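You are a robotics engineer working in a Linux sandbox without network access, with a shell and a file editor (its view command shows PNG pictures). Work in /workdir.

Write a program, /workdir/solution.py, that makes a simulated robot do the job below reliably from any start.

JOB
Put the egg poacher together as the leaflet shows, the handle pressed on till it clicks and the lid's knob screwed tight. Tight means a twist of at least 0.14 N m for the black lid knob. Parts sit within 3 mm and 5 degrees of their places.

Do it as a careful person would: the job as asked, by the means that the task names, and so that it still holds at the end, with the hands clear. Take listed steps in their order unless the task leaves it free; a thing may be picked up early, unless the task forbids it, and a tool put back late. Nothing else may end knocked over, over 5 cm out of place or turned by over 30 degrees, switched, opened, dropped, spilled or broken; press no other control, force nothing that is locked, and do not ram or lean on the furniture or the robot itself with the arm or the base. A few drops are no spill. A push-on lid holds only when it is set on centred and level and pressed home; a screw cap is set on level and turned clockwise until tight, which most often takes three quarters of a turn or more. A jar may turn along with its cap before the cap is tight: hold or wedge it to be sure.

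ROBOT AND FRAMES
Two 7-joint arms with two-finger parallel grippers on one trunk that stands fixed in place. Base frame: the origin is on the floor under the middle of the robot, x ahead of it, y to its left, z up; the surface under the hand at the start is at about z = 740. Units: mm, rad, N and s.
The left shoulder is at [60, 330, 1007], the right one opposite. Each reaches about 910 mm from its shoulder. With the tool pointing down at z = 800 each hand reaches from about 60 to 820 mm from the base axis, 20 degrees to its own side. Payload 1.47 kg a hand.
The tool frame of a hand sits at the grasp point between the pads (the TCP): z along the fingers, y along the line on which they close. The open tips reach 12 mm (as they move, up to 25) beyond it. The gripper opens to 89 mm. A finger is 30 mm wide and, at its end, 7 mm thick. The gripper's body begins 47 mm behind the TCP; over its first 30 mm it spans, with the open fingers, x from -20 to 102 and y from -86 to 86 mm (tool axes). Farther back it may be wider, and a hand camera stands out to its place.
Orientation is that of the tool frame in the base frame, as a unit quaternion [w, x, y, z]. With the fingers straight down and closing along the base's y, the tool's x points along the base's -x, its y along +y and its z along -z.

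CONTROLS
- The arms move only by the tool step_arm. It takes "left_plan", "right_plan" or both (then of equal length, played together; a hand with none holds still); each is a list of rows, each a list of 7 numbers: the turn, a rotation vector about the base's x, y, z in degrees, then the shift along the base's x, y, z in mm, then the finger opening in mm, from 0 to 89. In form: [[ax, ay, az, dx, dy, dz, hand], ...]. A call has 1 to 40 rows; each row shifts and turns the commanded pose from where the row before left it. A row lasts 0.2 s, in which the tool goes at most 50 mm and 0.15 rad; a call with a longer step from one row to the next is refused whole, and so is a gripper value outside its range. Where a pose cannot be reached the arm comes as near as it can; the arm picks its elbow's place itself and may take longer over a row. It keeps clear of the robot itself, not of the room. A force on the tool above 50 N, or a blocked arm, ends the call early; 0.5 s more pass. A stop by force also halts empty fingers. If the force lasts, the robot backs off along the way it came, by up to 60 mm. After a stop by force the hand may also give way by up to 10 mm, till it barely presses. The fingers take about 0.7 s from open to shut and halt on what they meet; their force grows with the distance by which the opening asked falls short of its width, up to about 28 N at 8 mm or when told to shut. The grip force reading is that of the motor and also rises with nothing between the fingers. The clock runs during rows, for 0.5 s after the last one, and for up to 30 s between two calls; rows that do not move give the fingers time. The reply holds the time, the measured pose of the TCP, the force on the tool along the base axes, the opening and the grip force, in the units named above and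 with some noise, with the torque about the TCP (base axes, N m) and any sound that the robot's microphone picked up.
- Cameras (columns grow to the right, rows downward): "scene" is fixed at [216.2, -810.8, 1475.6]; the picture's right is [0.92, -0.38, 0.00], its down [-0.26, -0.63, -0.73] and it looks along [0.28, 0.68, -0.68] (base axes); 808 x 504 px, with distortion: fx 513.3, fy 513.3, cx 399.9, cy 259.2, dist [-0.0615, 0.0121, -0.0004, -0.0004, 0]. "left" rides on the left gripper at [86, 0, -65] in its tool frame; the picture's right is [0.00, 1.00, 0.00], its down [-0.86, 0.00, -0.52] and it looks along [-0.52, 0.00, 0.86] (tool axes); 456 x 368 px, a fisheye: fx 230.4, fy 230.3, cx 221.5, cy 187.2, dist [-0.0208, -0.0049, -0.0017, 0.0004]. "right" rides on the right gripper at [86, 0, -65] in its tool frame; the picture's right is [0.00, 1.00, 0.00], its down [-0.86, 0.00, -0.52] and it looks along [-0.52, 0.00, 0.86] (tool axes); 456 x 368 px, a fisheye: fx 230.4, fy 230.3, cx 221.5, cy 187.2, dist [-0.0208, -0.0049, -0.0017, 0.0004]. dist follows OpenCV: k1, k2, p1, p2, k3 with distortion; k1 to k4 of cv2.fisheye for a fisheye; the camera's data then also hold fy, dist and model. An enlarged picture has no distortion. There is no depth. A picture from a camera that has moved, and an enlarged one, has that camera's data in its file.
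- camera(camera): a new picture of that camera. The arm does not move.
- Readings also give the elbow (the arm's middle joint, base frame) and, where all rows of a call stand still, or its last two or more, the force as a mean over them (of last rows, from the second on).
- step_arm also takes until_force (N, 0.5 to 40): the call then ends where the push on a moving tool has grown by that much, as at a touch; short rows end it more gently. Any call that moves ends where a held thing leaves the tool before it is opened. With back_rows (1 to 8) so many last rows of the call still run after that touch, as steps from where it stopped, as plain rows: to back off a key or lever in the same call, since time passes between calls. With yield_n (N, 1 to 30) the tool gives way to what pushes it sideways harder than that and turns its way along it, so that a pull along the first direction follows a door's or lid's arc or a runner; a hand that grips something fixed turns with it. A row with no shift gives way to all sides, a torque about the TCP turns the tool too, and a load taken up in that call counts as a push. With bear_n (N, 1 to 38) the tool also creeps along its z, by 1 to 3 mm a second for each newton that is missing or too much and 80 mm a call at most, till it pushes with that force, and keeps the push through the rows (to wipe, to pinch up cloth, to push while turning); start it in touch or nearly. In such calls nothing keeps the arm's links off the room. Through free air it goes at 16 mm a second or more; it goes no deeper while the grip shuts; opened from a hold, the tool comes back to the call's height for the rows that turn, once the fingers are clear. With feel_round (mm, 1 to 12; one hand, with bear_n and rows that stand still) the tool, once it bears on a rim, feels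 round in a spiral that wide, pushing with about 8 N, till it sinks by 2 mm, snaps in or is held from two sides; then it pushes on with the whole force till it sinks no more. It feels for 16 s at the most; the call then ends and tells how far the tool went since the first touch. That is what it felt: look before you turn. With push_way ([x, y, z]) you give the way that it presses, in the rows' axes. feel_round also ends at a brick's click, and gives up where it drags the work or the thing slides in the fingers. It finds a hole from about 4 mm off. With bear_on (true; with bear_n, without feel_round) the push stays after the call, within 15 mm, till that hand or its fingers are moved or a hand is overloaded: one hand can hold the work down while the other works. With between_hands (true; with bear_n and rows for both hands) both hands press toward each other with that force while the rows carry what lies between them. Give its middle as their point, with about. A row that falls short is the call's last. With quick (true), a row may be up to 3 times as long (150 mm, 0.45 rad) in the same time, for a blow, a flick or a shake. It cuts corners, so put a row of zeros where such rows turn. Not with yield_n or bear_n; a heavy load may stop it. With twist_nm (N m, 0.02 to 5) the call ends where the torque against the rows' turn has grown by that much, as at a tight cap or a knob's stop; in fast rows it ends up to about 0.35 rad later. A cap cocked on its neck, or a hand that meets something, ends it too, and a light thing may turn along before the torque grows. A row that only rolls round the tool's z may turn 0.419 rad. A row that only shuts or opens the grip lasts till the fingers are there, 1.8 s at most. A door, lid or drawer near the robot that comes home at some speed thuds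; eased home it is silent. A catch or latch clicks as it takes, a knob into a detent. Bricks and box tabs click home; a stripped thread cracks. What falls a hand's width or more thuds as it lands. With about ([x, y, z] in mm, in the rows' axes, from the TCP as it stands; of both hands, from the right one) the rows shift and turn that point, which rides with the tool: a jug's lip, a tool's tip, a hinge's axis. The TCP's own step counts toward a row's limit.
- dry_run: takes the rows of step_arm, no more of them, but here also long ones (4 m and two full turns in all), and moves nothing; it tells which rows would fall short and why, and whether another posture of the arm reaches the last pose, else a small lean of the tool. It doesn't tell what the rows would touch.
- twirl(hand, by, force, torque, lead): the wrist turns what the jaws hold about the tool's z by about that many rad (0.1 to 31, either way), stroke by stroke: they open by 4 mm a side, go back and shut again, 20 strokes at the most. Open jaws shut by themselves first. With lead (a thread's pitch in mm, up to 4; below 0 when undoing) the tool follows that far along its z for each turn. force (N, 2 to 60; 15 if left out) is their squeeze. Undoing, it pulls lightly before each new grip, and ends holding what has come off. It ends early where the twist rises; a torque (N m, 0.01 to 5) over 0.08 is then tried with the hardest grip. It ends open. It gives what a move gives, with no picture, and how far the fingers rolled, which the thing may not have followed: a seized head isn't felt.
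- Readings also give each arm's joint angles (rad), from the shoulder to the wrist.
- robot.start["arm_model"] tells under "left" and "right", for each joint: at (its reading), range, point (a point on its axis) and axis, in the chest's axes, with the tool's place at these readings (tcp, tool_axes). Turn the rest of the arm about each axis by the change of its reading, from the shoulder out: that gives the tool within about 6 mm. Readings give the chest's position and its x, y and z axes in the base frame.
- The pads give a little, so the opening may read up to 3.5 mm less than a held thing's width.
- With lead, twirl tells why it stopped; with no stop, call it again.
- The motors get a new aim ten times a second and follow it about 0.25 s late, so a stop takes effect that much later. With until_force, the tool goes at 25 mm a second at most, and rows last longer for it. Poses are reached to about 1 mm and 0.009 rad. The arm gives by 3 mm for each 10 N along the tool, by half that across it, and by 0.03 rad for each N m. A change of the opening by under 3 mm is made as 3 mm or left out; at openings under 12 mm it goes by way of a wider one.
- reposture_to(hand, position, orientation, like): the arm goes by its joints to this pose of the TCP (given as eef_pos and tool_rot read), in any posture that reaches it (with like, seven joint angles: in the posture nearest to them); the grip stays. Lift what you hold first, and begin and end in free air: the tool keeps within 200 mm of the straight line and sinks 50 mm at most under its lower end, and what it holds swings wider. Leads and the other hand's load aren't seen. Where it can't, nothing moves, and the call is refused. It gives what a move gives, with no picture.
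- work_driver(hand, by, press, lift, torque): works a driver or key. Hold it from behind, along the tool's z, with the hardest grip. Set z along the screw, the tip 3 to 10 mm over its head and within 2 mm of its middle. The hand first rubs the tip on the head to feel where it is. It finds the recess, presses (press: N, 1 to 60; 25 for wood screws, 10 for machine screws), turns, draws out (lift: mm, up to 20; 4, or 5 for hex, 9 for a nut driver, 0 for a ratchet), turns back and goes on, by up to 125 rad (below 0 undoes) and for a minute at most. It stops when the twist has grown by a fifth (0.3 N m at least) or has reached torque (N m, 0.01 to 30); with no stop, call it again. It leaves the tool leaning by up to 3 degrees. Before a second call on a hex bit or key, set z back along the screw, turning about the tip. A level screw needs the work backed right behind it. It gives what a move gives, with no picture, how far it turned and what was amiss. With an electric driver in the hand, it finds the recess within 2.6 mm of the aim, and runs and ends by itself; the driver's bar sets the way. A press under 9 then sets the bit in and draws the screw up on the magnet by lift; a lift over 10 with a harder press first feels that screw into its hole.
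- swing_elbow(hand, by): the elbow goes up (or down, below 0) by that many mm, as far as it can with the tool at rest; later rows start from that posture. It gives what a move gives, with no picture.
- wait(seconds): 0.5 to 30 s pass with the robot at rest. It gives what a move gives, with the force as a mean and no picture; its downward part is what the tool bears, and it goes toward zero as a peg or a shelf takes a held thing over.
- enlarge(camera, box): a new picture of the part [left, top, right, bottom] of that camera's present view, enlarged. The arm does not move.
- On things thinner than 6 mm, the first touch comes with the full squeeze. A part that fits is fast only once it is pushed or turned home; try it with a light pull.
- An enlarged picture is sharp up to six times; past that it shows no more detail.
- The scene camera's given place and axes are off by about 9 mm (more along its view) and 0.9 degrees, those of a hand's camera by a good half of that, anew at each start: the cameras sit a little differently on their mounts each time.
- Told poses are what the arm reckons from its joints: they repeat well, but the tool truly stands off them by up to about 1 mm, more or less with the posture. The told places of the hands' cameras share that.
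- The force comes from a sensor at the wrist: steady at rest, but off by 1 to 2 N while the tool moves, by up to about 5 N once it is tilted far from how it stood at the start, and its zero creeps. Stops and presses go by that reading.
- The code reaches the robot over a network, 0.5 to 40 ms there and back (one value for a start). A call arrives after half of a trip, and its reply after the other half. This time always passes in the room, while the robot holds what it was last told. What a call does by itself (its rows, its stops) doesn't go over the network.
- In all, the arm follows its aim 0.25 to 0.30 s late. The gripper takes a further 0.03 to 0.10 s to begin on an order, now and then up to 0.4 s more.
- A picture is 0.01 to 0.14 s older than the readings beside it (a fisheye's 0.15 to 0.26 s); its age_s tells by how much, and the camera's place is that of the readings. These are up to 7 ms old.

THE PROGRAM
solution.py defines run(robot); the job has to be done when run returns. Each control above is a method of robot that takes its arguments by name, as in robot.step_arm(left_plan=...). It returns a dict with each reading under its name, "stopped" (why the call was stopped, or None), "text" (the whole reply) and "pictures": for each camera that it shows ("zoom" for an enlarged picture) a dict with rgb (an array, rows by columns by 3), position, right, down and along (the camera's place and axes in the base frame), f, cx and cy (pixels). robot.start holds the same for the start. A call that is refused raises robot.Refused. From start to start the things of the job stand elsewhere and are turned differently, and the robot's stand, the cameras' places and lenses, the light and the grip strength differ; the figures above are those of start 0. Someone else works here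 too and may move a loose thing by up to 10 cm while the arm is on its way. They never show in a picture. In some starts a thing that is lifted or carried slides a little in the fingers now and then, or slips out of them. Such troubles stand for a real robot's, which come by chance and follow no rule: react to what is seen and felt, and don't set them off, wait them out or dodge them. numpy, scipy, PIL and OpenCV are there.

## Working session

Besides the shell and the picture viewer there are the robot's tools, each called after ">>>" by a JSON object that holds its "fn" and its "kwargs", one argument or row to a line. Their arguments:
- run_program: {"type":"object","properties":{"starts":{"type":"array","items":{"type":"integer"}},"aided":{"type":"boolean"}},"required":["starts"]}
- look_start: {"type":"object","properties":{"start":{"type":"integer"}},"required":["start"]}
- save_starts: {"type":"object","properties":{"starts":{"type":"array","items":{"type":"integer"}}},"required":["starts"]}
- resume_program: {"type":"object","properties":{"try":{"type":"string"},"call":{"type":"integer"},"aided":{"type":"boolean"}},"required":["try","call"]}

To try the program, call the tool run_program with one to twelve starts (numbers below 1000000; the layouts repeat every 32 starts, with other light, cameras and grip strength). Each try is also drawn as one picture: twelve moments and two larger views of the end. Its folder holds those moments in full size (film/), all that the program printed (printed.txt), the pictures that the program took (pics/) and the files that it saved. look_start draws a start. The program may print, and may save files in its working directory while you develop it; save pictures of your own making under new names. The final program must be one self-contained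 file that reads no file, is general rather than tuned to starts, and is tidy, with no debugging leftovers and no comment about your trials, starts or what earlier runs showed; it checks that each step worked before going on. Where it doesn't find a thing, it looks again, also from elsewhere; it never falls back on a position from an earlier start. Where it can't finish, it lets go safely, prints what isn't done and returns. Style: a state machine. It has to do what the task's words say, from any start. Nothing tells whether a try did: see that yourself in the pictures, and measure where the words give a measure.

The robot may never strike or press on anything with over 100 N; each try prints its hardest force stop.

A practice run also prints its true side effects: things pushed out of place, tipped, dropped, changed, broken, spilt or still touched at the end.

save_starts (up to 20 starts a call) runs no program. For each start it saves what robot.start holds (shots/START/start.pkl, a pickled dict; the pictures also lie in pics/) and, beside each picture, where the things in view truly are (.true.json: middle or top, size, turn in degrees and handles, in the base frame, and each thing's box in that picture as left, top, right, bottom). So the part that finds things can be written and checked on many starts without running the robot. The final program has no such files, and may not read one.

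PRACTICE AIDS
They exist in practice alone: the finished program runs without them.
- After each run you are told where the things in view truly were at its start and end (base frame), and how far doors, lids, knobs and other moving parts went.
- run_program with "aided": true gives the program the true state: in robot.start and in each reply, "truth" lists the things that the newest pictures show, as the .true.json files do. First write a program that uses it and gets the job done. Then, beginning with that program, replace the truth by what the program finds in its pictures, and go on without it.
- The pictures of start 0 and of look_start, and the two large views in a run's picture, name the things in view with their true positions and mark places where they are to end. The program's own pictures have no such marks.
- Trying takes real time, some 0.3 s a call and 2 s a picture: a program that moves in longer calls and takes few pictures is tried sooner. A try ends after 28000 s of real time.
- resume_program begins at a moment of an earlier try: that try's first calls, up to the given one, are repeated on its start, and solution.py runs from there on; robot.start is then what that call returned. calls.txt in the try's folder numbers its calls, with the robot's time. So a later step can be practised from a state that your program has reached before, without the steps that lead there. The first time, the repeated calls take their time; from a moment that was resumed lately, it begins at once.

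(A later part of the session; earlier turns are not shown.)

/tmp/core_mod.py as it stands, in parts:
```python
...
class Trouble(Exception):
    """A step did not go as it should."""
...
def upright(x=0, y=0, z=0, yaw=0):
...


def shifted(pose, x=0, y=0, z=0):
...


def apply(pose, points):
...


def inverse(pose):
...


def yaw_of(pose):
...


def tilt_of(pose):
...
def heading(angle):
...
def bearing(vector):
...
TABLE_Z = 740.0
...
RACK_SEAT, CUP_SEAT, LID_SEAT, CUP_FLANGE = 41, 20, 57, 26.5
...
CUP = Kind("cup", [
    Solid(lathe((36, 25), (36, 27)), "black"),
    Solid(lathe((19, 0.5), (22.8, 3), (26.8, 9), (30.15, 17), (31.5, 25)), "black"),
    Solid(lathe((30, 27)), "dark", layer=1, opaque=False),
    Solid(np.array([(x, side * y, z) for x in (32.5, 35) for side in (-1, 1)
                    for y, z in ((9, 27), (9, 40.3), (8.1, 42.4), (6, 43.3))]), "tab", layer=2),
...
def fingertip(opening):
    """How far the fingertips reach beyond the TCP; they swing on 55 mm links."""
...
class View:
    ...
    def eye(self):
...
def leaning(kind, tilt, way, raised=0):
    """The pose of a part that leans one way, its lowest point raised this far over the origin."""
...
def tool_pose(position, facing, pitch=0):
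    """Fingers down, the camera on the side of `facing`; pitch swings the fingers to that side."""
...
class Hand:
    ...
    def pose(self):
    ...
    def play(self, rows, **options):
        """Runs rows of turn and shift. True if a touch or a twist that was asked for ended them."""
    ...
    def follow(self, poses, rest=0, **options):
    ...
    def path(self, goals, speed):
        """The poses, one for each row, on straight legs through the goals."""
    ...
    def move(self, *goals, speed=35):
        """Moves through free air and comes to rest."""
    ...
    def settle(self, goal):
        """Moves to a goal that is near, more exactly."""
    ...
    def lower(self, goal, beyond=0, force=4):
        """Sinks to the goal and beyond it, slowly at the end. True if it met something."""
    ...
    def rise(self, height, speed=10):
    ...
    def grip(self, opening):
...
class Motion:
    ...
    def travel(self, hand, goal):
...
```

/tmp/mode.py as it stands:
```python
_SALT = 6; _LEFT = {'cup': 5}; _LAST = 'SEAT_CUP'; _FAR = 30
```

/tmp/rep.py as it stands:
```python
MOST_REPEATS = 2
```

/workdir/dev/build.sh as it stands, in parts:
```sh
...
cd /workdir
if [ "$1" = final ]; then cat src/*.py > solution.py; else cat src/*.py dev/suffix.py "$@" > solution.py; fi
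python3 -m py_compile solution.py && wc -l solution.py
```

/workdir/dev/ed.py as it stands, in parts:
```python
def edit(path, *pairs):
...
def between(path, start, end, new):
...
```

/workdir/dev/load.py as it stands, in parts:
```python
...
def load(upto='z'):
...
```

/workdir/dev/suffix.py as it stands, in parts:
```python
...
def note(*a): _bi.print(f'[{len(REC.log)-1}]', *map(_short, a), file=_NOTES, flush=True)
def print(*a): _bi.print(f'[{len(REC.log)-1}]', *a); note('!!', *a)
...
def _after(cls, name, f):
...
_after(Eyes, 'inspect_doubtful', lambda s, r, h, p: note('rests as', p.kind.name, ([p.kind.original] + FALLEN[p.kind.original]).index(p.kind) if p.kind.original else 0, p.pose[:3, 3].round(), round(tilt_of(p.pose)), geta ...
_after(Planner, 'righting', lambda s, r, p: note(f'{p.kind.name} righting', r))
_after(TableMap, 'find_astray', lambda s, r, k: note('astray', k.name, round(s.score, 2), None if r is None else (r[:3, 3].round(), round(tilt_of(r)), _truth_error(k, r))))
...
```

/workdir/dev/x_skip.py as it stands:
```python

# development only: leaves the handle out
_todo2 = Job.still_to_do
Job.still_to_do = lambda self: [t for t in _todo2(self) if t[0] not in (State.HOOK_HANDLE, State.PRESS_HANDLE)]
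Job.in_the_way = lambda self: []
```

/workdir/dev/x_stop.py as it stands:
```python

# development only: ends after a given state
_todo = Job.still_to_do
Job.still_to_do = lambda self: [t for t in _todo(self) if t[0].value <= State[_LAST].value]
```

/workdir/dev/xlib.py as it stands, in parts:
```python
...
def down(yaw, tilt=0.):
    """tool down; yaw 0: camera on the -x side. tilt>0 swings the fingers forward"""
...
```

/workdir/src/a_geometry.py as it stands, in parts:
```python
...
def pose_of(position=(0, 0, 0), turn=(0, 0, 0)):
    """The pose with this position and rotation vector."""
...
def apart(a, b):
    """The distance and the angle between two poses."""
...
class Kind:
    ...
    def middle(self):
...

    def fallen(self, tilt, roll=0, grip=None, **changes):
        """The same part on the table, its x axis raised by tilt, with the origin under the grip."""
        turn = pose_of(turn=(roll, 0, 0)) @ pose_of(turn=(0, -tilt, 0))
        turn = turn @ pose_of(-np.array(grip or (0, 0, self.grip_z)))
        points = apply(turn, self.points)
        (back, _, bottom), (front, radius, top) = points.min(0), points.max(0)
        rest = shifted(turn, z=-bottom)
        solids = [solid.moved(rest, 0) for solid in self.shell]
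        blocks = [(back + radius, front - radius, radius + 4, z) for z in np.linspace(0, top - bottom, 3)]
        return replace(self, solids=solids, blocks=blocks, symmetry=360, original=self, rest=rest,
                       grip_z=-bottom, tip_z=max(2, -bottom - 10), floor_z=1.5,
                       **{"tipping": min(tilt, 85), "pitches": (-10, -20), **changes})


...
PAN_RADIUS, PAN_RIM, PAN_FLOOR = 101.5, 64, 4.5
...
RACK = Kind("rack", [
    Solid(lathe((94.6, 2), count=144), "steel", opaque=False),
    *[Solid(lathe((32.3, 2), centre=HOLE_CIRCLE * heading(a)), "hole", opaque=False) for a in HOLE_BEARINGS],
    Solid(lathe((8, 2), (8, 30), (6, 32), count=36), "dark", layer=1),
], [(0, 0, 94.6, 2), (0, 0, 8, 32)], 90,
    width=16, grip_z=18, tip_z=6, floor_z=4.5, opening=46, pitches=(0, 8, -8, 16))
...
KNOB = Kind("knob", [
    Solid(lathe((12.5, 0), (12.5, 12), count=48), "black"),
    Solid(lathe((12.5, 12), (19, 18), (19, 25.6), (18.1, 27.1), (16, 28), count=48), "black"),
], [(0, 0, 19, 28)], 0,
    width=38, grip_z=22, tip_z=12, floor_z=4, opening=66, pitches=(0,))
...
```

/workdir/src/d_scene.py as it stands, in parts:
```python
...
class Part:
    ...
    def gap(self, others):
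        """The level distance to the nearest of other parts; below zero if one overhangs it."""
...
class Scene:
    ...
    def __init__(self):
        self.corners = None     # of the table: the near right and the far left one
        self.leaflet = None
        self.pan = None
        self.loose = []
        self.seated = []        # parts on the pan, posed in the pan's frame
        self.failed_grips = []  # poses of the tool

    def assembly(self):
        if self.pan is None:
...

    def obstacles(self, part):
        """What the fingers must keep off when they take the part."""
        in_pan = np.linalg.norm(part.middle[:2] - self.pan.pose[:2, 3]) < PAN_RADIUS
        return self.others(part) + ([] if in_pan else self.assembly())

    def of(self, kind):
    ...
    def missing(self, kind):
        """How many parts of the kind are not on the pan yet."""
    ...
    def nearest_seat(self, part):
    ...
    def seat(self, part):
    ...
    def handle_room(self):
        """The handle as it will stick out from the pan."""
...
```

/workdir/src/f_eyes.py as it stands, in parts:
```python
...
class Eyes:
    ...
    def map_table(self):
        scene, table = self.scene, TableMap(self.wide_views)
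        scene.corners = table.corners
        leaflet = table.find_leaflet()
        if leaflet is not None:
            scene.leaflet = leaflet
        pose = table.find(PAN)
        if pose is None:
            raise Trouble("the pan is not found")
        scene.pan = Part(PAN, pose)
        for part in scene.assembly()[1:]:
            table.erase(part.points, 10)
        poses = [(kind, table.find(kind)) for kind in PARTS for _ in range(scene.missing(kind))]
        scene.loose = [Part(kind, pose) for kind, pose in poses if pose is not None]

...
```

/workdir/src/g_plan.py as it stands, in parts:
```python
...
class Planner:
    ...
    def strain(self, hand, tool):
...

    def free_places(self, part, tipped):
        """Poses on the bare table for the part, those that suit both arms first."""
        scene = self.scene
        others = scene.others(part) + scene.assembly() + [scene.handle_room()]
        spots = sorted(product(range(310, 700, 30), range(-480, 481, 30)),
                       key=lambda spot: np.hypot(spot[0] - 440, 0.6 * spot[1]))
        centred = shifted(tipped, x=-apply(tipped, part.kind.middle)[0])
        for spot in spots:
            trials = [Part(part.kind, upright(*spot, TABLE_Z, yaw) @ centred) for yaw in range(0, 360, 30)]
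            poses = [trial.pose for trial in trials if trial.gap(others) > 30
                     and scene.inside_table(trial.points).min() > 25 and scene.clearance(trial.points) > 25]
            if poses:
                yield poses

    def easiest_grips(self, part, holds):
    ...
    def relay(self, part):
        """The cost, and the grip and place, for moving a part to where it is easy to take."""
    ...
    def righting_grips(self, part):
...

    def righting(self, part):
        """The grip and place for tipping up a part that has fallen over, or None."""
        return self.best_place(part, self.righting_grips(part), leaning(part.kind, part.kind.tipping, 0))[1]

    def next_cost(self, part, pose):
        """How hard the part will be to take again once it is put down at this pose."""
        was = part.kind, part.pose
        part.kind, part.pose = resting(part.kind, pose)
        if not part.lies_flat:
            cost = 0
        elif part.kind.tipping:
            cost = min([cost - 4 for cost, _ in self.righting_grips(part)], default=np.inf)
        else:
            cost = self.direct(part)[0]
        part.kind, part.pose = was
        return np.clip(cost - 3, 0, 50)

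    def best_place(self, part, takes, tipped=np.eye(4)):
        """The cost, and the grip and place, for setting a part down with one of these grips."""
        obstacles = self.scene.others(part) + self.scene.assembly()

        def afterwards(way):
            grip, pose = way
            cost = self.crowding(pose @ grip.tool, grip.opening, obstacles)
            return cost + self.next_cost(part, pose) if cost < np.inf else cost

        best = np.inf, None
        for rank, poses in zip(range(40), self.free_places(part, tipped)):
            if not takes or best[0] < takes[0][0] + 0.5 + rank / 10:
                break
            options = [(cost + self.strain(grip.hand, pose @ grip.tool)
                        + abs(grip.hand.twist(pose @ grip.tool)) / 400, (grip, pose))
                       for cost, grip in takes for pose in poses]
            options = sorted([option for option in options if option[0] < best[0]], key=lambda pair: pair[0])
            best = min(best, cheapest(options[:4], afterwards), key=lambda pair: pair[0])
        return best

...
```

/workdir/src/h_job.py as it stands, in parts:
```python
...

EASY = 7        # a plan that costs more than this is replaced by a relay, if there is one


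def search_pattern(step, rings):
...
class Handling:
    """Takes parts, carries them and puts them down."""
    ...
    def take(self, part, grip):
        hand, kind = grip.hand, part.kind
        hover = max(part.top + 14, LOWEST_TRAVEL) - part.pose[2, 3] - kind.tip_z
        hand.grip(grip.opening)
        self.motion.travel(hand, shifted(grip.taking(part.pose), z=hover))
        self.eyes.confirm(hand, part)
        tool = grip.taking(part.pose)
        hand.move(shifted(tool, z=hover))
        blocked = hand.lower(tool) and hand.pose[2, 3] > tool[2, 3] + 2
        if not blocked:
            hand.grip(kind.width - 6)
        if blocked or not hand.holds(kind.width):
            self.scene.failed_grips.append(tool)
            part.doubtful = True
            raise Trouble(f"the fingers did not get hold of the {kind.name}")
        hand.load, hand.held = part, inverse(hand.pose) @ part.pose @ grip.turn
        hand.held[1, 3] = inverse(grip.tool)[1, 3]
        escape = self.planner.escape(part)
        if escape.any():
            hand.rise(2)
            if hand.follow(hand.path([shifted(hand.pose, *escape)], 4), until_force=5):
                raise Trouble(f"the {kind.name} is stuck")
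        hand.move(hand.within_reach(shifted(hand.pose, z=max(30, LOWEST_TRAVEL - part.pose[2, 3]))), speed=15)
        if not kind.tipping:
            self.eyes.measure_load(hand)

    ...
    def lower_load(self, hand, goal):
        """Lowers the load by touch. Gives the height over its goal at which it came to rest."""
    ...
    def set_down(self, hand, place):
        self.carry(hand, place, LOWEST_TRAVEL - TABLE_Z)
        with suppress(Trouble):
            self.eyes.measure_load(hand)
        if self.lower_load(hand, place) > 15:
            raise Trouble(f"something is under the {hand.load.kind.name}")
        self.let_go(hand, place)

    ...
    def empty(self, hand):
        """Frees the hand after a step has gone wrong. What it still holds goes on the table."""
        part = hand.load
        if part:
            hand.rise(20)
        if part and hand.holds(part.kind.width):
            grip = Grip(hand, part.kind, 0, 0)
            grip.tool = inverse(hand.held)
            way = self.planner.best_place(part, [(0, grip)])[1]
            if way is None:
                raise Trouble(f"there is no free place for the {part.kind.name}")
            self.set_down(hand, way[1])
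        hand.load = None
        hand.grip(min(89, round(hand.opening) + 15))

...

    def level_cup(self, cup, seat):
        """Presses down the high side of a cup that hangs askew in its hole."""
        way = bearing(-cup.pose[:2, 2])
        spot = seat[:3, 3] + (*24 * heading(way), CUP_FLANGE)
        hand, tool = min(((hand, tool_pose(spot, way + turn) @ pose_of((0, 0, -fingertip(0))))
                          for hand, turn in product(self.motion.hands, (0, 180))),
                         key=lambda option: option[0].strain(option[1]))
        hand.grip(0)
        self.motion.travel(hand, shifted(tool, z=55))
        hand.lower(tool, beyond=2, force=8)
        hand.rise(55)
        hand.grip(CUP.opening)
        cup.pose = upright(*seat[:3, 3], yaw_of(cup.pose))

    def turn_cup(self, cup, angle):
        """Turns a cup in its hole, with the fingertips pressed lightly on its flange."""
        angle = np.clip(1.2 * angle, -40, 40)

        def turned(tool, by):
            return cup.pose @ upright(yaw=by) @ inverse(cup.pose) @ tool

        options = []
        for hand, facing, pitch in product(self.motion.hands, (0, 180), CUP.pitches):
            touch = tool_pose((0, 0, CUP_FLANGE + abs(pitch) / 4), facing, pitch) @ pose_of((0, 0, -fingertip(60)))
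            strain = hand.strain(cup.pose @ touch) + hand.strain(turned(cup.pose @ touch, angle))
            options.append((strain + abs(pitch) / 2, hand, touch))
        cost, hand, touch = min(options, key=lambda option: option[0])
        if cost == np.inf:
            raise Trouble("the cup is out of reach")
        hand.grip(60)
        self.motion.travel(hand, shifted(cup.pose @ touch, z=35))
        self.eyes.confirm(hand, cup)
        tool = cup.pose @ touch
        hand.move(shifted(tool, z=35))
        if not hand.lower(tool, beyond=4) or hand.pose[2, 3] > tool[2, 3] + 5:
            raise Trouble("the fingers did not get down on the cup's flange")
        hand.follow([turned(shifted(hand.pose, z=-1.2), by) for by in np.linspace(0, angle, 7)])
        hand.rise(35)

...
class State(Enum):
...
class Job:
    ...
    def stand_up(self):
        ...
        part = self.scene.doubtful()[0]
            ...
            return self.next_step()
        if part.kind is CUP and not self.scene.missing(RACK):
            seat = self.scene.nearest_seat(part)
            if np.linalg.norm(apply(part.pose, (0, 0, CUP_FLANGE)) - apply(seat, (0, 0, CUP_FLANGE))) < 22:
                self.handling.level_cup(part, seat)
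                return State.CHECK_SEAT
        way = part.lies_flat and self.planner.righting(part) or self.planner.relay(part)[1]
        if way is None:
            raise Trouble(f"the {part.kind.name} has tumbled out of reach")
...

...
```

```bash
cd /workdir/dev; cat > tmp_e.py <<'EOF'
from ed import *
between('src/h_job.py', '    def level_cup(self, cup, seat):', '    def turn_cup(', '''    def level_cup(self, cup, seat):
        """Draws the high side of a cup that hangs askew in its hole outward, and presses it down."""
        way = bearing(-cup.pose[:2, 2])
        hole = upright(*apply(seat, (0, 0, CUP_FLANGE)), way)
        high_side = apply(inverse(hole) @ cup.pose, (0, 0, CUP_FLANGE))[0] + 26 * cup.pose[2, 2]
        hand, tips = min(product(self.motion.hands, [tool_pose((0, 0, fingertip(0)), side) for side in (90, -90)]),
                         key=lambda option: option[0].strain(hole @ option[1]))
        inside, outside = (hole @ shifted(tips, x=along, z=13) for along in (high_side - 12, 27))
        hand.grip(0)
        self.motion.travel(hand, shifted(inside, z=45))
        if not hand.lower(inside):
            hand.follow(hand.path([outside], 2), until_force=6)
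        hand.lower(shifted(hand.pose, z=-13), beyond=2, force=8)
        hand.rise(55)
        hand.grip(CUP.opening)
        cup.pose = upright(*seat[:3, 3], yaw_of(cup.pose))

''')
edit('src/h_job.py', '''        way = part.lies_flat and self.planner.righting(part) or self.planner.relay(part)[1]
''', '''        way = (part.lies_flat and self.planner.righting(part) or self.planner.relay(part)[1]
               or self.planner.freeing(part))
''', '''        if self.lower_load(hand, place) > 15:
            raise''', '''        if self.lower_load(hand, place) > 15:
            self.scene.taken.append(Part(hand.load.kind, place))
            raise''', '''            way = self.planner.best_place(part, [(0, grip)])[1]
            if way is None:
''', '''            way = (self.planner.best_place(part, [(0, grip)], berth=FARTHEST_MOVE)[1]
                   or self.planner.best_place(part, [(0, grip)])[1])
            if way is None:
''', '''EASY = 7        # a plan that costs more than this is replaced by a relay, if there is one
''', '''EASY = 7                # a plan that costs more than this is replaced by a relay, if there is one
FARTHEST_MOVE = 100     # by which someone else may have moved the pan
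''')
edit('src/g_plan.py', '''    def free_places(self, part, tipped):
        """Poses on the bare table for the part, those that suit both arms first."""
        scene = self.scene
        others = scene.others(part) + scene.assembly() + [scene.handle_room()]
''', '''    def free_places(self, part, tipped, berth):
        """Poses on the bare table, a berth away from the pan; those that suit both arms first."""
        scene = self.scene
        others = scene.others(part) + scene.taken
        pan = scene.assembly() + [scene.handle_room()]
''', '''            poses = [trial.pose for trial in trials if trial.gap(others) > 30
''', '''            poses = [trial.pose for trial in trials if trial.gap(pan) > 30 + berth and trial.gap(others) > 30
''', '''    def best_place(self, part, takes, tipped=np.eye(4)):''', '''    def best_place(self, part, takes, tipped=np.eye(4), berth=0):''',
'self.free_places(part, tipped))', 'self.free_places(part, tipped, berth))',
'''    def next_cost(self, part, pose):''', '''    def freeing(self, part):
        """The grip and place for moving a steeply leaning part to where it can settle, or None."""
        tilt, way = tilt_of(part.pose), bearing(-part.pose[2, :2])
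        holds = [(way + 90 - 90 * side, side * (tilt + lean)) for side, lean in product((1, -1), (0, -20, 20))]
        tipped = leaning(part.kind, tilt, 0) @ upright(yaw=-way)
        return self.best_place(part, self.easiest_grips(part, holds), tipped)[1]

    def next_cost(self, part, pose):''')
edit('src/d_scene.py', '''        self.failed_grips = []  # poses of the tool
''', '''        self.failed_grips = []  # poses of the tool
        self.taken = []         # places that looked free but were not
''')
edit('src/f_eyes.py', '''        scene.corners = table.corners
''', '''        scene.corners, scene.taken = table.corners, []
''')
EOF
python3 tmp_e.py; cat > x_wedge.py <<'EOF'

# development only: lets cups fall a little beside their holes
_ll = Handling.lower_load; _W = [None, _COUNT]
def _a(self, hand, goal):
    if _W[0] is None: _W[0] = np.random.default_rng(int(REC.start['pictures']['scene']['rgb'].sum()) + _SALT)
    if hand.load.kind is CUP and goal[2, 3] > TABLE_Z + 10 and _W[1] and _W[0].uniform() < 0.75:
        _W[1] -= 1
        hand.move(shifted(hand.pose, *(_W[0].uniform(9, 24) * heading(_W[0].uniform(0, 360))))); hand.grip(86); hand.play([[0] * 6] * 3)
        raise Trouble(f'TEST {_W[1]}')
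    return _ll(self, hand, goal)
Handling.lower_load = _a
EOF
cd ..; echo "_SALT = 1; _COUNT = 4; _LAST = 'SEAT_CUP'" > /tmp/mode.py; dev/build.sh /tmp/mode.py dev/x_wedge.py dev/x_skip.py dev/x_stop.py /tmp/rep.py
```

```text
2243 solution.py
```

>>> {"fn": "run_program", "kwargs": {
  "starts": [0,5,9,14],
  "aided": true
}}

```text
start 0: the program ran to its end; ended at 453 s after 220 calls; force stops 0; side effects: none; picture: runs/038_start0/film.png
truly, at the start (base frame, mm): steel poaching pan middle [614.0, -53.0, 772.0], turned -51.0 degrees; cup rack middle [564.0, -221.0, 756.0], turned -50.0 degrees; black poaching cup middle [714.0, 110.0, 761.0], turned -56.0 degrees; black poaching cup middle [718.0, 261.0, 761.0], turned 68.0 degrees; black poaching cup middle [643.0, 393.0, 761.0], turned 9.0 degrees; black poaching cup middle [462.0, 410.0, 761.0], turned -142.0 degrees; glass poacher lid middle [510.0, 212.0, 766.0], turned -93.0 degrees; black lid knob middle [640.0, -413.0, 754.0], turned 78.0 degrees; clip-on pan handle middle [517.0, -510.0, 749.0], turned 148.0 degrees
truly, at the end (base frame, mm): steel poaching pan middle [614.0, -53.0, 772.0], turned -51.0 degrees; cup rack middle [601.0, -35.0, 797.0], turned -50.0 degrees; black poaching cup middle [714.0, 110.0, 761.0], turned -56.0 degrees; black poaching cup middle [718.0, 261.0, 761.0], turned 68.0 degrees; black poaching cup middle [643.0, 393.0, 761.0], turned 9.0 degrees; black poaching cup middle [551.0, -30.0, 792.0], turned 158.0 degrees; glass poacher lid middle [510.0, 212.0, 766.0], turned -93.0 degrees; black lid knob middle [640.0, -413.0, 754.0], turned 78.0 degrees; clip-on pan handle middle [517.0, -510.0, 749.0], turned 148.0 degrees
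[102] SEAT_CUP: TEST 3
[161] CHECK_SEAT: the cup is not where it was expected
[188] CHECK_SEAT: the cup is not where it was expected
[217] CHECK_SEAT: the cup is not where it was expected
[220] Not done: 4 of the cups are not in
[220] end; cpu 90

start 5: the program ran to its end; ended at 529 s after 266 calls; force stops 0; side effects: none; picture: runs/038_start5/film.png
truly, at the start (base frame, mm): steel poaching pan middle [605.0, -49.0, 772.0], turned -50.0 degrees; cup rack middle [578.0, -283.0, 756.0], turned -90.0 degrees; black poaching cup middle [733.0, 182.0, 761.0], turned 159.0 degrees; black poaching cup middle [735.0, 308.0, 761.0], turned 96.0 degrees; black poaching cup middle [762.0, 453.0, 761.0], turned 56.0 degrees; black poaching cup middle [324.0, 277.0, 761.0], turned -22.0 degrees; glass poacher lid middle [559.0, 224.0, 766.0], turned -86.0 degrees; black lid knob middle [733.0, -322.0, 754.0], turned -176.0 degrees; clip-on pan handle middle [491.0, -538.0, 749.0], turned -53.0 degrees
truly, at the end (base frame, mm): steel poaching pan middle [605.0, -49.0, 772.0], turned -50.0 degrees; cup rack middle [589.0, -32.0, 797.0], turned -49.0 degrees; black poaching cup middle [733.0, 182.0, 761.0], turned 159.0 degrees; black poaching cup middle [735.0, 308.0, 761.0], turned 96.0 degrees; black poaching cup middle [586.0, -89.0, 791.0], turned -101.0 degrees; glass poacher lid middle [559.0, 224.0, 766.0], turned -86.0 degrees; black lid knob middle [733.0, -322.0, 754.0], turned -176.0 degrees; clip-on pan handle middle [491.0, -538.0, 749.0], turned -53.0 degrees
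[97] SEAT_CUP: stopped in row 5 (right hand): the held thing left the tool; the commanded pose is now the measured one
[150] SEAT_CUP: TEST 3
[212] CHECK_SEAT: the cup is not where it was expected
[237] CHECK_SEAT: the cup is not where it was expected
[264] CHECK_SEAT: the cup is not where it was expected
[266] Not done: 4 of the cups are not in
[266] end; cpu 92

start 9: the program ran to its end; ended at 452 s after 220 calls; force stops 0; side effects: none; picture: runs/038_start9/film.png
truly, at the start (base frame, mm): steel poaching pan middle [661.0, -107.0, 772.0], turned -51.0 degrees; cup rack middle [562.0, -305.0, 756.0], turned -87.0 degrees; black poaching cup middle [765.0, 84.0, 761.0], turned -55.0 degrees; black poaching cup middle [854.0, 218.0, 761.0], turned 95.0 degrees; black poaching cup middle [737.0, 413.0, 761.0], turned -49.0 degrees; black poaching cup middle [539.0, 389.0, 761.0], turned 41.0 degrees; glass poacher lid middle [598.0, 181.0, 766.0], turned -81.0 degrees; black lid knob middle [739.0, -441.0, 754.0], turned 81.0 degrees; clip-on pan handle middle [561.0, -514.0, 749.0], turned -13.0 degrees
truly, at the end (base frame, mm): steel poaching pan middle [661.0, -108.0, 772.0], turned -51.0 degrees; cup rack middle [647.0, -91.0, 797.0], turned -50.0 degrees; black poaching cup middle [765.0, 84.0, 761.0], turned -55.0 degrees; black poaching cup middle [854.0, 218.0, 761.0], turned 95.0 degrees; black poaching cup middle [737.0, 413.0, 761.0], turned -49.0 degrees; black poaching cup middle [596.0, -89.0, 793.0], turned 150.0 degrees; glass poacher lid middle [598.0, 181.0, 766.0], turned -81.0 degrees; black lid knob middle [739.0, -441.0, 754.0], turned 81.0 degrees; clip-on pan handle middle [561.0, -514.0, 749.0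], turned -13.0 degrees
[102] SEAT_CUP: TEST 3
[162] CHECK_SEAT: the cup is not where it was expected
[190] CHECK_SEAT: the cup is not where it was expected
[218] CHECK_SEAT: the cup is not where it was expected
[220] Not done: 4 of the cups are not in
[220] end; cpu 91

start 14: the program ran to its end; ended at 470 s after 237 calls; force stops 0; side effects: none; picture: runs/038_start14/film.png
truly, at the start (base frame, mm): steel poaching pan middle [596.0, 53.0, 772.0], turned -48.0 degrees; cup rack middle [573.0, -141.0, 756.0], turned -43.0 degrees; black poaching cup middle [682.0, 145.0, 761.0], turned -12.0 degrees; black poaching cup middle [739.0, 434.0, 761.0], turned 28.0 degrees; black poaching cup middle [643.0, 556.0, 761.0], turned 55.0 degrees; black poaching cup middle [527.0, 563.0, 761.0], turned 153.0 degrees; glass poacher lid middle [535.0, 310.0, 766.0], turned -92.0 degrees; black lid knob middle [763.0, -164.0, 754.0], turned -73.0 degrees; clip-on pan handle middle [700.0, -409.0, 749.0], turned -70.0 degrees
truly, at the end (base frame, mm): steel poaching pan middle [596.0, 53.0, 772.0], turned -48.0 degrees; cup rack middle [579.0, 69.0, 797.0], turned -47.0 degrees; black poaching cup middle [682.0, 145.0, 761.0], turned -12.0 degrees; black poaching cup middle [739.0, 434.0, 761.0], turned 28.0 degrees; black poaching cup middle [579.0, 119.0, 793.0], turned 76.0 degrees; black poaching cup middle [526.0, 69.0, 781.0], turned 179.0 degrees; glass poacher lid middle [535.0, 310.0, 766.0], turned -92.0 degrees; black lid knob middle [763.0, -164.0, 754.0], turned -73.0 degrees; clip-on pan handle middle [700.0, -409.0, 749.0], turned -70.0 degrees
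[136] SEAT_CUP: TEST 3
[193] CHECK_SEAT: the cup is not where it was expected
[214] CHECK_SEAT: the cup is not where it was expected
[235] CHECK_SEAT: the cup is not where it was expected
[237] Not done: 3 of the cups are not in
[237] end; cpu 89
```

```bash
cd /workdir/dev; for s in 0 5 9 14; do grep "rests as\|off by\|doubtful\|== CHECK" ../runs/038_start$s/notes.txt | tail -12 | cut -c1-150; echo; done; cat > tmp_t.py <<'EOF'
import sys,pickle,numpy as np
np.set_printoptions(precision=1,suppress=True,linewidth=220)
log=pickle.load(open(f'/workdir/runs/{sys.argv[1]}/log.pkl','rb'))
for i in range(int(sys.argv[2]),int(sys.argv[3])):
    n,k,r=log[i]
    for h in ('left','right'):
        if h+'_plan' in k:
            rows=np.array(k[h+'_plan'])
            print(i,h,len(rows),rows[:,3:6].sum(0),{a:b for a,b in k.items() if 'plan' not in a},np.array(r[h+'_eef_pos']),'F',np.array(r[h+'_contact_force']),(r['stopped'] or '')[:18],r.get('heard'))
EOF
python3 tmp_t.py 038_start0 148 160; python3 tmp_t.py 038_start9 148 160
```

```text
[148]   fit#19 inspect_doubtful cup q 0.77 n 1222 moved [-0.  0. -0.] [ 0.   0.1 -7.8] err [-0.6 -0.1 -0. ] yaw -0.2 tilt 31/31
[148] rests as cup 0 [557. -38. 774.] 31 
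[148] cup off by [21.  31.6]
[159] == CHECK_SEAT
[175]   fit#21 inspect_doubtful cup q 0.84 n 1224 moved [-0.1  0.  -0. ] [ 0.   0.1 -4.5] err [-0.4 -0.7 -0. ] yaw -0.1 tilt 27/27
[175] rests as cup 0 [559. -33. 773.] 27 
[175] cup off by [19.3 28.4]
[185] == CHECK_SEAT
[204]   fit#23 inspect_doubtful cup q 0.82 n 1222 moved [-0.  0. -0.] [-0.   0.1 -9.8] err [ 0.1 -0.3  0.2] yaw 0.0 tilt 33/33
[204] rests as cup 0 [563. -31. 774.] 33 
[204] cup off by [22.6 35.1]
[214] == CHECK_SEAT

[201]   fit#22 inspect_doubtful cup q 0.70 n 1159 moved [0.1 0.  0.1] [  0.   -0.3 -11.7] err [ 0.4 -1.2 -1.2] yaw -1.8 tilt 41/41
[201] rests as cup 0 [ 588. -103.  774.] 41 
[201] cup off by [23.4 41.3]
[210] == CHECK_SEAT
[225]   fit#24 inspect_doubtful cup q 0.66 n 1177 moved [0. 0. 0.] [ 0.  -0.1  9.2] err [ 0.2 -0.9 -1.4] yaw -2.2 tilt 36/36
[225] rests as cup 0 [ 587. -101.  773.] 36 
[225] cup off by [21.1 36.2]
[235] == CHECK_SEAT
[252]   fit#26 inspect_doubtful cup q 0.69 n 1207 moved [ 0.1 -0.   0. ] [  0.   -0.2 -10.3] err [-0.3 -0.7 -0.5] yaw -1.4 tilt 34/34
[252] rests as cup 0 [ 587. -102.  773.] 34 
[252] cup off by [21.  34.2]
[262] == CHECK_SEAT

[149]   fit#19 inspect_doubtful cup q 0.73 n 1210 moved [0.1 0.1 0.1] [ 0.2 -0.3 -2.8] err [-0.4 -0.4 -1.5] yaw -0.1 tilt 25/26
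[149] rests as cup 0 [585. -94. 770.] 26 
[149] cup off by [16.4 26.3]
[160] == CHECK_SEAT
[178]   fit#21 inspect_doubtful cup q 0.81 n 1207 moved [0. 0. 0.] [ 0.1 -0.1 -5. ] err [-0.8 -0.8 -0.8] yaw 0.1 tilt 22/22
[178] rests as cup 0 [593. -96. 770.] 22 
[178] cup off by [16.3 22.8]
[188] == CHECK_SEAT
[205]   fit#23 inspect_doubtful cup q 0.72 n 1222 moved [ 0. -0.  0.] [-0.  -0.1 -5. ] err [ 0.3 -1.2 -1.2] yaw 1.0 tilt 30/30
[205] rests as cup 0 [602. -99. 772.] 30 
[205] cup off by [22.  33.6]
[216] == CHECK_SEAT

[183]   fit#27 inspect_doubtful cup q 0.75 n 1194 moved [ 0.1 -0.   0. ] [-0.  -0.3 -6.7] err [-0.1 -1.5 -0.3] yaw 0.4 tilt 22/22
[183] rests as cup 0 [572. 120. 771.] 22 
[183] cup off by [15.4 21.8]
[191] == CHECK_SEAT
[204]   fit#29 inspect_doubtful cup q 0.76 n 1217 moved [0.  0.  0.1] [ 0.  -0.2 11. ] err [ 0.1 -2.2 -0. ] yaw -0.4 tilt 32/32
[204] rests as cup 0 [567. 114. 774.] 32 
[204] cup off by [22.7 34.4]
[212] == CHECK_SEAT
[225]   fit#31 inspect_doubtful cup q 0.78 n 1216 moved [-0.   0.   0.1] [-0.  -0.1 -9.9] err [ 0.5 -1.9 -0.2] yaw 0.1 tilt 35/35
[225] rests as cup 0 [570. 108. 775.] 35 
[225] cup off by [24.5 40.3]
[233] == CHECK_SEAT

149 left 1 [0. 0. 0.] {} [ 469.6  370.9 1030. ] F [ 0.2 -0.3 -0.1]  None
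150 right 12 [ -27.7 -185.3   76. ] {} [ 495.5 -200.9  960.8] F [-0.7 -0.2 -0.7]  None
151 right 13 [ -25.5 -169.1   69.2] {} [ 470.2 -369.6 1029.8] F [-0.4  0.3 -0.2]  None
153 left 12 [  71.9 -344.1 -113.4] {} [541.1  26.6 917.3] F [ 0.3 -0.4  0.1]  None
154 left 5 [ 13.5 -62.4 -48.3] {} [554.6 -36.5 868. ] F [ 0.1 -0.5  0.1]  None
155 left 17 [  0.    0.7 -44. ] {'until_force': 4} [554.9 -35.7 824.2] F [ 0.2 -0.4  0. ]  None
156 left 8 [11.6 -9.4 -0.2] {'until_force': 6} [565.2 -44.6 823.8] F [-0.2 -0.3  0.2]  None
157 left 11 [  0.   0. -15.] {'until_force': 8} [566.2 -44.5 817.9] F [0.1 0.2 0.9] stopped in row 9 ( None
158 left 6 [ 0.  0. 55.] {} [565.6 -44.6 873.2] F [ 0.2 -0.3  0.3]  None
159 left 1 [0. 0. 0.] {} [565.4 -44.8 873.3] F [ 0.2 -0.3  0. ]  None
148 right 8 [ 9.4 15.1  5.5] {} [562.9 -71.4 884. ] F [ 0.3 -0.2 -0.1]  None
150 left 1 [0. 0. 0.] {} [ 470.6  369.8 1029.9] F [-0.5 -0.4 -0.2]  None
151 right 12 [ -48.7 -156.4   76.5] {} [ 514.1 -227.8  960.6] F [ 0.2  0.1 -0.1]  None
152 right 13 [ -44.1 -142.2   69.4] {} [ 469.7 -369.3 1031.1] F [ 0.3 -0.1 -0.1]  None
154 left 12 [  83.9 -339.7 -117.8] {} [554.5  30.6 912.7] F [-0.3 -0.7  0.2]  None
155 left 7 [  30.4 -124.2  -43.7] {} [584.4 -94.4 868.7] F [-0.4 -0.4 -0.1]  None
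156 left 17 [  0.5   0.8 -44.7] {'until_force': 4} [584.8 -93.2 824.1] F [-0.4 -0.6  0. ]  None
157 left 8 [ -8.2 -12.4  -0.1] {'until_force': 6} [ 576.7 -105.7  824. ] F [-0.3 -0.2  0. ]  None
158 left 11 [  0.   0. -15.] {'until_force': 8} [ 577.8 -105.6  817.1] F [-0.1  0.2  1.5] stopped in row 9 ( None
159 left 6 [ 0.  0. 55.] {} [ 576.8 -106.   872. ] F [-0.6 -0.5 -0.1]  None
```

```bash
cd /workdir/dev; cat > tmp_e.py <<'EOF'
from ed import *
between('src/h_job.py', '    def level_cup(self, cup, seat):', '    def turn_cup(', '')
between('src/h_job.py', '        if part.kind is CUP and not self.scene.missing(RACK):', '        if way is None:\n            raise Trouble(f"the {part.kind.name} has tumbled', '''        if part.kind is CUP and not self.scene.missing(RACK):
            seat = self.scene.nearest_seat(part)
            if apart(part.pose, seat)[0] < 6:
                part.pose = upright(*seat[:3, 3], yaw_of(part.pose))
                return State.CHECK_SEAT
        way = self.planner.rescue(part)
''')
between('src/g_plan.py', '    def righting(self, part):', '    def next_cost(', '''    def rescue(self, part):
        """The grip and place for a part that leans or has fallen over, or None."""
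        kind, way = part.kind, None
        if kind is CUP and self.scene.in_pan(part) and tilt_of(part.pose) > 8:
            return self.as_it_leans(part, (90, 270), grip=(31, 0, CUP_FLANGE), width=8, opening=28)
        if part.lies_flat:
            way = self.best_place(part, self.righting_grips(part), leaning(kind, kind.tipping, 0))[1]
        way = way or self.relay(part)[1]
        if way is None and (kind.original or kind) in (CUP, KNOB):
            return self.as_it_leans(part, (0, 180))
        return way

    def as_it_leans(self, part, facings, **hold):
        """The grip and place for moving a round part, without turning it up, to where it can settle."""
        kind, pose = part.kind.original or part.kind, part.pose @ part.kind.rest
        part.kind = kind.fallen(np.degrees(np.arccos(pose[2, 2])), spin=-bearing(pose[2, :2]), **hold)
        part.pose = pose @ inverse(part.kind.rest)
        return self.best_place(part, self.easiest_grips(part, product(facings, (0, 15, 30))))[1]

''')
edit('src/a_geometry.py', 'def fallen(self, tilt, roll=0, grip=None, **changes):', 'def fallen(self, tilt, roll=0, grip=None, spin=0, **changes):',
'turn = turn @ pose_of(-np.array(grip or (0, 0, self.grip_z)))', 'turn = turn @ upright(*-np.array(grip or (0, 0, self.grip_z)), spin)')
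edit('src/d_scene.py', '''    def obstacles(self, part):
        """What the fingers must keep off when they take the part."""
        in_pan = np.linalg.norm(part.middle[:2] - self.pan.pose[:2, 3]) < PAN_RADIUS
        return self.others(part) + ([] if in_pan else self.assembly())
''', '''    def in_pan(self, part):
        return np.linalg.norm(part.middle[:2] - self.pan.pose[:2, 3]) < PAN_RADIUS

    def obstacles(self, part):
        """What the fingers must keep off when they take the part."""
        return self.others(part) + ([] if self.in_pan(part) else self.assembly())
''')
edit('dev/suffix.py', "_after(Planner, 'righting', lambda s, r, p: note(f'{p.kind.name} righting', r))", "_after(Planner, 'rescue', lambda s, r, p: note(f'{p.kind.name} rescue w{p.kind.width}', r))")
EOF
python3 tmp_e.py; cd ..; dev/build.sh /tmp/mode.py dev/x_wedge.py dev/x_skip.py dev/x_stop.py /tmp/rep.py
```

```text
2235 solution.py
```

>>> {"fn": "run_program", "kwargs": {
  "starts": [0,5,9,14],
  "aided": true
}}

```text
start 0: the program ran to its end; ended at 433 s after 207 calls; force stops 0; side effects: none; picture: runs/039_start0/film.png
truly, at the start (base frame, mm): steel poaching pan middle [614.0, -53.0, 772.0], turned -51.0 degrees; cup rack middle [564.0, -221.0, 756.0], turned -50.0 degrees; black poaching cup middle [714.0, 110.0, 761.0], turned -56.0 degrees; black poaching cup middle [718.0, 261.0, 761.0], turned 68.0 degrees; black poaching cup middle [643.0, 393.0, 761.0], turned 9.0 degrees; black poaching cup middle [462.0, 410.0, 761.0], turned -142.0 degrees; glass poacher lid middle [510.0, 212.0, 766.0], turned -93.0 degrees; black lid knob middle [640.0, -413.0, 754.0], turned 78.0 degrees; clip-on pan handle middle [517.0, -510.0, 749.0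], turned 148.0 degrees
truly, at the end (base frame, mm): steel poaching pan middle [614.0, -53.0, 772.0], turned -51.0 degrees; cup rack middle [600.0, -34.0, 797.0], turned -51.0 degrees; black poaching cup middle [714.0, 110.0, 761.0], turned -56.0 degrees; black poaching cup middle [718.0, 261.0, 761.0], turned 68.0 degrees; black poaching cup middle [643.0, 393.0, 761.0], turned 9.0 degrees; black poaching cup middle [550.0, -31.0, 793.0], turned 170.0 degrees; glass poacher lid middle [510.0, 212.0, 766.0], turned -93.0 degrees; black lid knob middle [640.0, -413.0, 754.0], turned 78.0 degrees; clip-on pan handle middle [517.0, -510.0, 749.0], turned 148.0 degrees
[102] SEAT_CUP: TEST 3
[157] STAND_UP: the fingers did not get hold of the cup
[180] STAND_UP: the fingers did not get hold of the cup
[204] STAND_UP: the fingers did not get hold of the cup
[207] Not done: 4 of the cups are not in
[207] end; cpu 99

start 5: the program ran to its end; ended at 409 s after 197 calls; force stops 0; side effects: none; picture: runs/039_start5/film.png
truly, at the start (base frame, mm): steel poaching pan middle [605.0, -49.0, 772.0], turned -50.0 degrees; cup rack middle [578.0, -283.0, 756.0], turned -90.0 degrees; black poaching cup middle [733.0, 182.0, 761.0], turned 159.0 degrees; black poaching cup middle [735.0, 308.0, 761.0], turned 96.0 degrees; black poaching cup middle [762.0, 453.0, 761.0], turned 56.0 degrees; black poaching cup middle [324.0, 277.0, 761.0], turned -22.0 degrees; glass poacher lid middle [559.0, 224.0, 766.0], turned -86.0 degrees; black lid knob middle [733.0, -322.0, 754.0], turned -176.0 degrees; clip-on pan handle middle [491.0, -538.0, 749.0], turned -53.0 degrees
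truly, at the end (base frame, mm): steel poaching pan middle [605.0, -49.0, 772.0], turned -50.0 degrees; cup rack middle [589.0, -31.0, 797.0], turned -50.0 degrees; black poaching cup middle [733.0, 182.0, 761.0], turned 159.0 degrees; black poaching cup middle [735.0, 308.0, 761.0], turned 96.0 degrees; black poaching cup middle [762.0, 453.0, 761.0], turned 56.0 degrees; black poaching cup middle [586.0, -88.0, 793.0], turned -113.0 degrees; glass poacher lid middle [559.0, 224.0, 766.0], turned -86.0 degrees; black lid knob middle [733.0, -322.0, 754.0], turned -176.0 degrees; clip-on pan handle middle [491.0, -538.0, 749.0], turned -53.0 degrees
[103] SEAT_CUP: TEST 3
[159] STAND_UP: the fingers did not get hold of the cup
[177] STAND_UP: the fingers did not get hold of the cup
[195] STAND_UP: the fingers did not get hold of the cup
[197] Not done: 4 of the cups are not in
[197] end; cpu 98

start 9: the program ran to its end; ended at 596 s after 302 calls; force stops 0; side effects: none; picture: runs/039_start9/film.png
truly, at the start (base frame, mm): steel poaching pan middle [661.0, -107.0, 772.0], turned -51.0 degrees; cup rack middle [562.0, -305.0, 756.0], turned -87.0 degrees; black poaching cup middle [765.0, 84.0, 761.0], turned -55.0 degrees; black poaching cup middle [854.0, 218.0, 761.0], turned 95.0 degrees; black poaching cup middle [737.0, 413.0, 761.0], turned -49.0 degrees; black poaching cup middle [539.0, 389.0, 761.0], turned 41.0 degrees; glass poacher lid middle [598.0, 181.0, 766.0], turned -81.0 degrees; black lid knob middle [739.0, -441.0, 754.0], turned 81.0 degrees; clip-on pan handle middle [561.0, -514.0, 749.0], turned -13.0 degrees
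truly, at the end (base frame, mm): steel poaching pan middle [661.0, -107.0, 772.0], turned -51.0 degrees; cup rack middle [647.0, -88.0, 797.0], turned -51.0 degrees; black poaching cup middle [765.0, 84.0, 761.0], turned -55.0 degrees; black poaching cup middle [854.0, 218.0, 761.0], turned 95.0 degrees; black poaching cup middle [737.0, 413.0, 761.0], turned -49.0 degrees; black poaching cup middle [598.0, -84.0, 793.0], turned 167.0 degrees; glass poacher lid middle [598.0, 181.0, 766.0], turned -81.0 degrees; black lid knob middle [739.0, -441.0, 754.0], turned 81.0 degrees; clip-on pan handle middle [561.0, -514.0, 749.0], turned -13.0 degrees
[102] SEAT_CUP: TEST 3
[210] SEAT_CUP: TEST 2
[263] STAND_UP: the fingers did not get hold of the cup
[281] STAND_UP: the fingers did not get hold of the cup
[299] STAND_UP: the fingers did not get hold of the cup
[302] Not done: 4 of the cups are not in
[302] end; cpu 140

start 14: the program ran to its end; ended at 474 s after 235 calls; force stops 0; side effects: none; picture: runs/039_start14/film.png
truly, at the start (base frame, mm): steel poaching pan middle [596.0, 53.0, 772.0], turned -48.0 degrees; cup rack middle [573.0, -141.0, 756.0], turned -43.0 degrees; black poaching cup middle [682.0, 145.0, 761.0], turned -12.0 degrees; black poaching cup middle [739.0, 434.0, 761.0], turned 28.0 degrees; black poaching cup middle [643.0, 556.0, 761.0], turned 55.0 degrees; black poaching cup middle [527.0, 563.0, 761.0], turned 153.0 degrees; glass poacher lid middle [535.0, 310.0, 766.0], turned -92.0 degrees; black lid knob middle [763.0, -164.0, 754.0], turned -73.0 degrees; clip-on pan handle middle [700.0, -409.0, 749.0], turned -70.0 degrees
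truly, at the end (base frame, mm): steel poaching pan middle [595.0, 53.0, 772.0], turned -48.0 degrees; cup rack middle [579.0, 71.0, 797.0], turned -48.0 degrees; black poaching cup middle [682.0, 145.0, 761.0], turned -12.0 degrees; black poaching cup middle [739.0, 434.0, 761.0], turned 28.0 degrees; black poaching cup middle [575.0, 22.0, 794.0], turned -95.0 degrees; black poaching cup middle [582.0, 125.0, 781.0], turned 87.0 degrees; glass poacher lid middle [535.0, 310.0, 766.0], turned -92.0 degrees; black lid knob middle [763.0, -164.0, 754.0], turned -73.0 degrees; clip-on pan handle middle [700.0, -409.0, 749.0], turned -70.0 degrees
[132] SEAT_CUP: TEST 3
[186] STAND_UP: the fingers did not get hold of the cup
[209] STAND_UP: the fingers did not get hold of the cup
[232] STAND_UP: the fingers did not get hold of the cup
[235] Not done: 3 of the cups are not in
[235] end; cpu 99
```

```bash
cd /workdir/dev; sed -i "s/(r\['stopped'\] or '')\[:18\]/'op',r[h+'_opening'],r[h+'_grip_force'],(r['stopped'] or '')[:18]/" tmp_t.py; for s in 0:157 5:159 9:263 14:186; do r=039_start${s%:*}; c=${s#*:}; grep "rests as\|rescue\|confirm cup" ../runs/$r/notes.txt | tail -9 | head -4| cut -c1-150; python3 tmp_t.py $r $((c-2)) $((c+1)); echo; done; grep -n "rests as\|rescue\|put at" ../runs/039_start9/notes.txt | head; python3 tmp_t.py 039_start9 152 170
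```

```text
[148] rests as cup 0 [559. -36. 774.] 30 
[148] cup rescue w8 left f270 p0 a0 s0 -> [445.  26.] yaw 60
[155]   fit#20 confirm cup q 0.91 n 155 moved [0.4 2.9 0. ] [-0.  0.  0.] err [23.2 -9.4 -6.7] yaw 163.0 tilt 30/0
[172] rests as cup 0 [559. -36. 774.] 30 
156 left 3 [ 1.8  2.5 -0.9] {} [572.8 -39.4 854.2] F [ 0.2 -0.4  0.1] op 27.5 0.1  None
157 left 12 [ -0.6   0.  -26.9] {'until_force': 4} [571.6 -39.8 838.1] F [-0.2 -0.3  1.2] op 27.5 0.0 stopped in row 8 ( None

[153] rests as cup 0 [587. -96. 772.] 22 
[153] cup rescue w8 right f90 p0 a0 s0 -> [444.  35.] yaw -60
[157]   fit#20 confirm cup q 0.75 n 139 moved [-0.1  0.1  0. ] [ 0. -0. -0.] err [  4.6 -26.6  -5.7] yaw 33.6 tilt 22/0
[171] rests as cup 0 [587. -96. 772.] 22 
158 right 3 [-0.1 -0.2  0.8] {} [ 590.5 -114.2  864.5] F [0. 0. 0.] op 28.1 0.1  None
159 right 16 [  0.1  -0.4 -40.7] {'until_force': 4} [ 590.6 -115.7  828.9] F [-0.1  0.   0.5] op 28.1 0.1 stopped in row 15  None

[257] rests as cup 0 [607. -92. 774.] 34 
[257] cup rescue w8 right f90 p0 a0 s0 -> [444. -25.] yaw -60
[261]   fit#34 confirm cup q 0.68 n 160 moved [-0.   0.3  0. ] [ 0. -0.  0.] err [ 20.4 -11.6  -8.1] yaw 163.0 tilt 34/0
[275] rests as cup 0 [607. -91. 773.] 34 
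262 right 3 [ 0.1 -0.3  0.5] {} [616.3 -96.3 855.1] F [0.1 0.  0.1] op 28.1 0.1  None
263 right 13 [  0.1  -0.3 -27. ] {'until_force': 4} [616.7 -97.4 835.2] F [-0.4 -0.2  0.7] op 28.1 0.0 stopped in row 10  None

[178] rests as cup 0 [571.  32. 776.] 37 
[178] cup rescue w8 right f270 p0 a0 s0 -> [416.  -6.] yaw 120
[184]   fit#28 confirm cup q 0.66 n 163 moved [ 2.4 -2.   0. ] [ 0.  0. -0.] err [-5.9 22.6 -7.4] yaw -157.2 tilt 37/0
[201] rests as cup 0 [571.  33. 776.] 37 
185 right 3 [1.6 1.  0.5] {} [569.5  43.3 857.6] F [-0.3  0.1  0.4] op 28.4 0.0  None
186 right 12 [ -0.4   0.3 -26.5] {'until_force': 4} [568.7  43.3 837.8] F [-0.7 -0.4  1.1] op 28.4 0.1 stopped in row 8 ( None

17:[75] put at 0.2
43:[148] rests as cup 0 [584. -98. 772.] 34 
45:[148] cup rescue w8 right f270 p0 a0 s0 -> [418.  21.] yaw 120
48:[160] put at 0.1
73:[257] rests as cup 0 [607. -92. 774.] 34 
75:[257] cup rescue w8 right f90 p0 a0 s0 -> [444. -25.] yaw -60
81:[275] rests as cup 0 [607. -91. 773.] 34 
83:[275] cup rescue w8 right f90 p0 a0 s0 -> [445. -25.] yaw -60
89:[293] rests as cup 0 [608. -91. 773.] 34 
91:[293] cup rescue w8 right f90 p0 a0 s0 -> [445. -25.] yaw -60
152 right 3 [0.1 0.3 0.3] {} [ 578.2 -106.5  857.8] F [ 0.1 -0.1  0. ] op 28.4 0.1  None
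153 right 14 [  0.3  -0.2 -31.2] {'until_force': 4} [ 578.8 -106.7  826.2] F [ 0.2 -0.1  0.1] op 28.4 0.2  None
154 right 1 [0. 0. 0.] {} [ 578.7 -106.5  826.2] F [0.  0.4 0.1] op 10.0 17.2  None
155 right 5 [ 0.   0.  39.9] {} [ 578.5 -106.7  866.7] F [ 0.2 -0.2 -0.3] op 10.0 17.4  None
156 right 12 [-98.4  78.3  24.4] {} [480.8 -29.2 890.8] F [ 0.4 -0.1 -0.4] op 10.0 17.0  None
157 right 10 [-63.3  50.7 -24.7] {} [417.5  21.2 866.4] F [ 0.1  0.  -0.2] op 10.0 17.1  None
159 right 3 [ 0.7 -1.   0. ] {} [418.9  21.2 866.3] F [ 0.1 -0.3 -0.3] op 10.0 17.1  None
160 right 29 [ -0.7  -1.  -70.3] {'until_force': 4} [417.7  20.3 804.1] F [ 0.2 -0.1  0.3] op 10.0 17.1 stopped in row 24  None
161 right 1 [0.  0.  0.5] {} [417.7  20.2 804.1] F [ 0.3 -0.1  0.4] op 10.0 18.0  None
162 right 1 [0. 0. 0.] {} [417.7  20.3 804.1] F [ 0.2 -0.1  0. ] op 28.1 0.1  None
163 right 4 [ 0.   0.  33.1] {} [417.9  20.  837.4] F [-0.1 -0.1  0. ] op 28.1 0.0  None
164 right 12 [  44.1 -330.   163. ] {} [ 461.8 -310.4 1001. ] F [-0.1 -0.3 -0.1] op 28.1 0.0  None
165 right 5 [  8.2 -59.6  29. ] {} [ 470.  -369.2 1030.1] F [ 0.2  0.  -0.1] op 28.1 0.0  None
167 left 12 [ 76.3 -66.7  17.4] {} [ 546.2  301.9 1046.2] F [-0.4 -0.2 -0.1] op 88.7 0.0  None
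168 left 5 [ 13.8 -11.9   3.8] {} [ 559.9  290.4 1051. ] F [-0.5 -0.5  0. ] op 88.7 0.1  None
```

```bash
cd /workdir/dev; cat > tmp_e.py <<'EOF'
from ed import *
edit('src/g_plan.py', 'width=8, opening=28)', 'width=9, opening=19)')
edit('src/h_job.py', 'blocked = hand.lower(tool) and hand.pose[2, 3] > tool[2, 3] + 2', 'blocked = hand.lower(tool) and hand.pose[2, 3] > tool[2, 3] + (8 if kind.original else 2)')
EOF
python3 tmp_e.py; cd ..; dev/build.sh /tmp/mode.py dev/x_wedge.py dev/x_skip.py dev/x_stop.py /tmp/rep.py
```

```text
2235 solution.py
```

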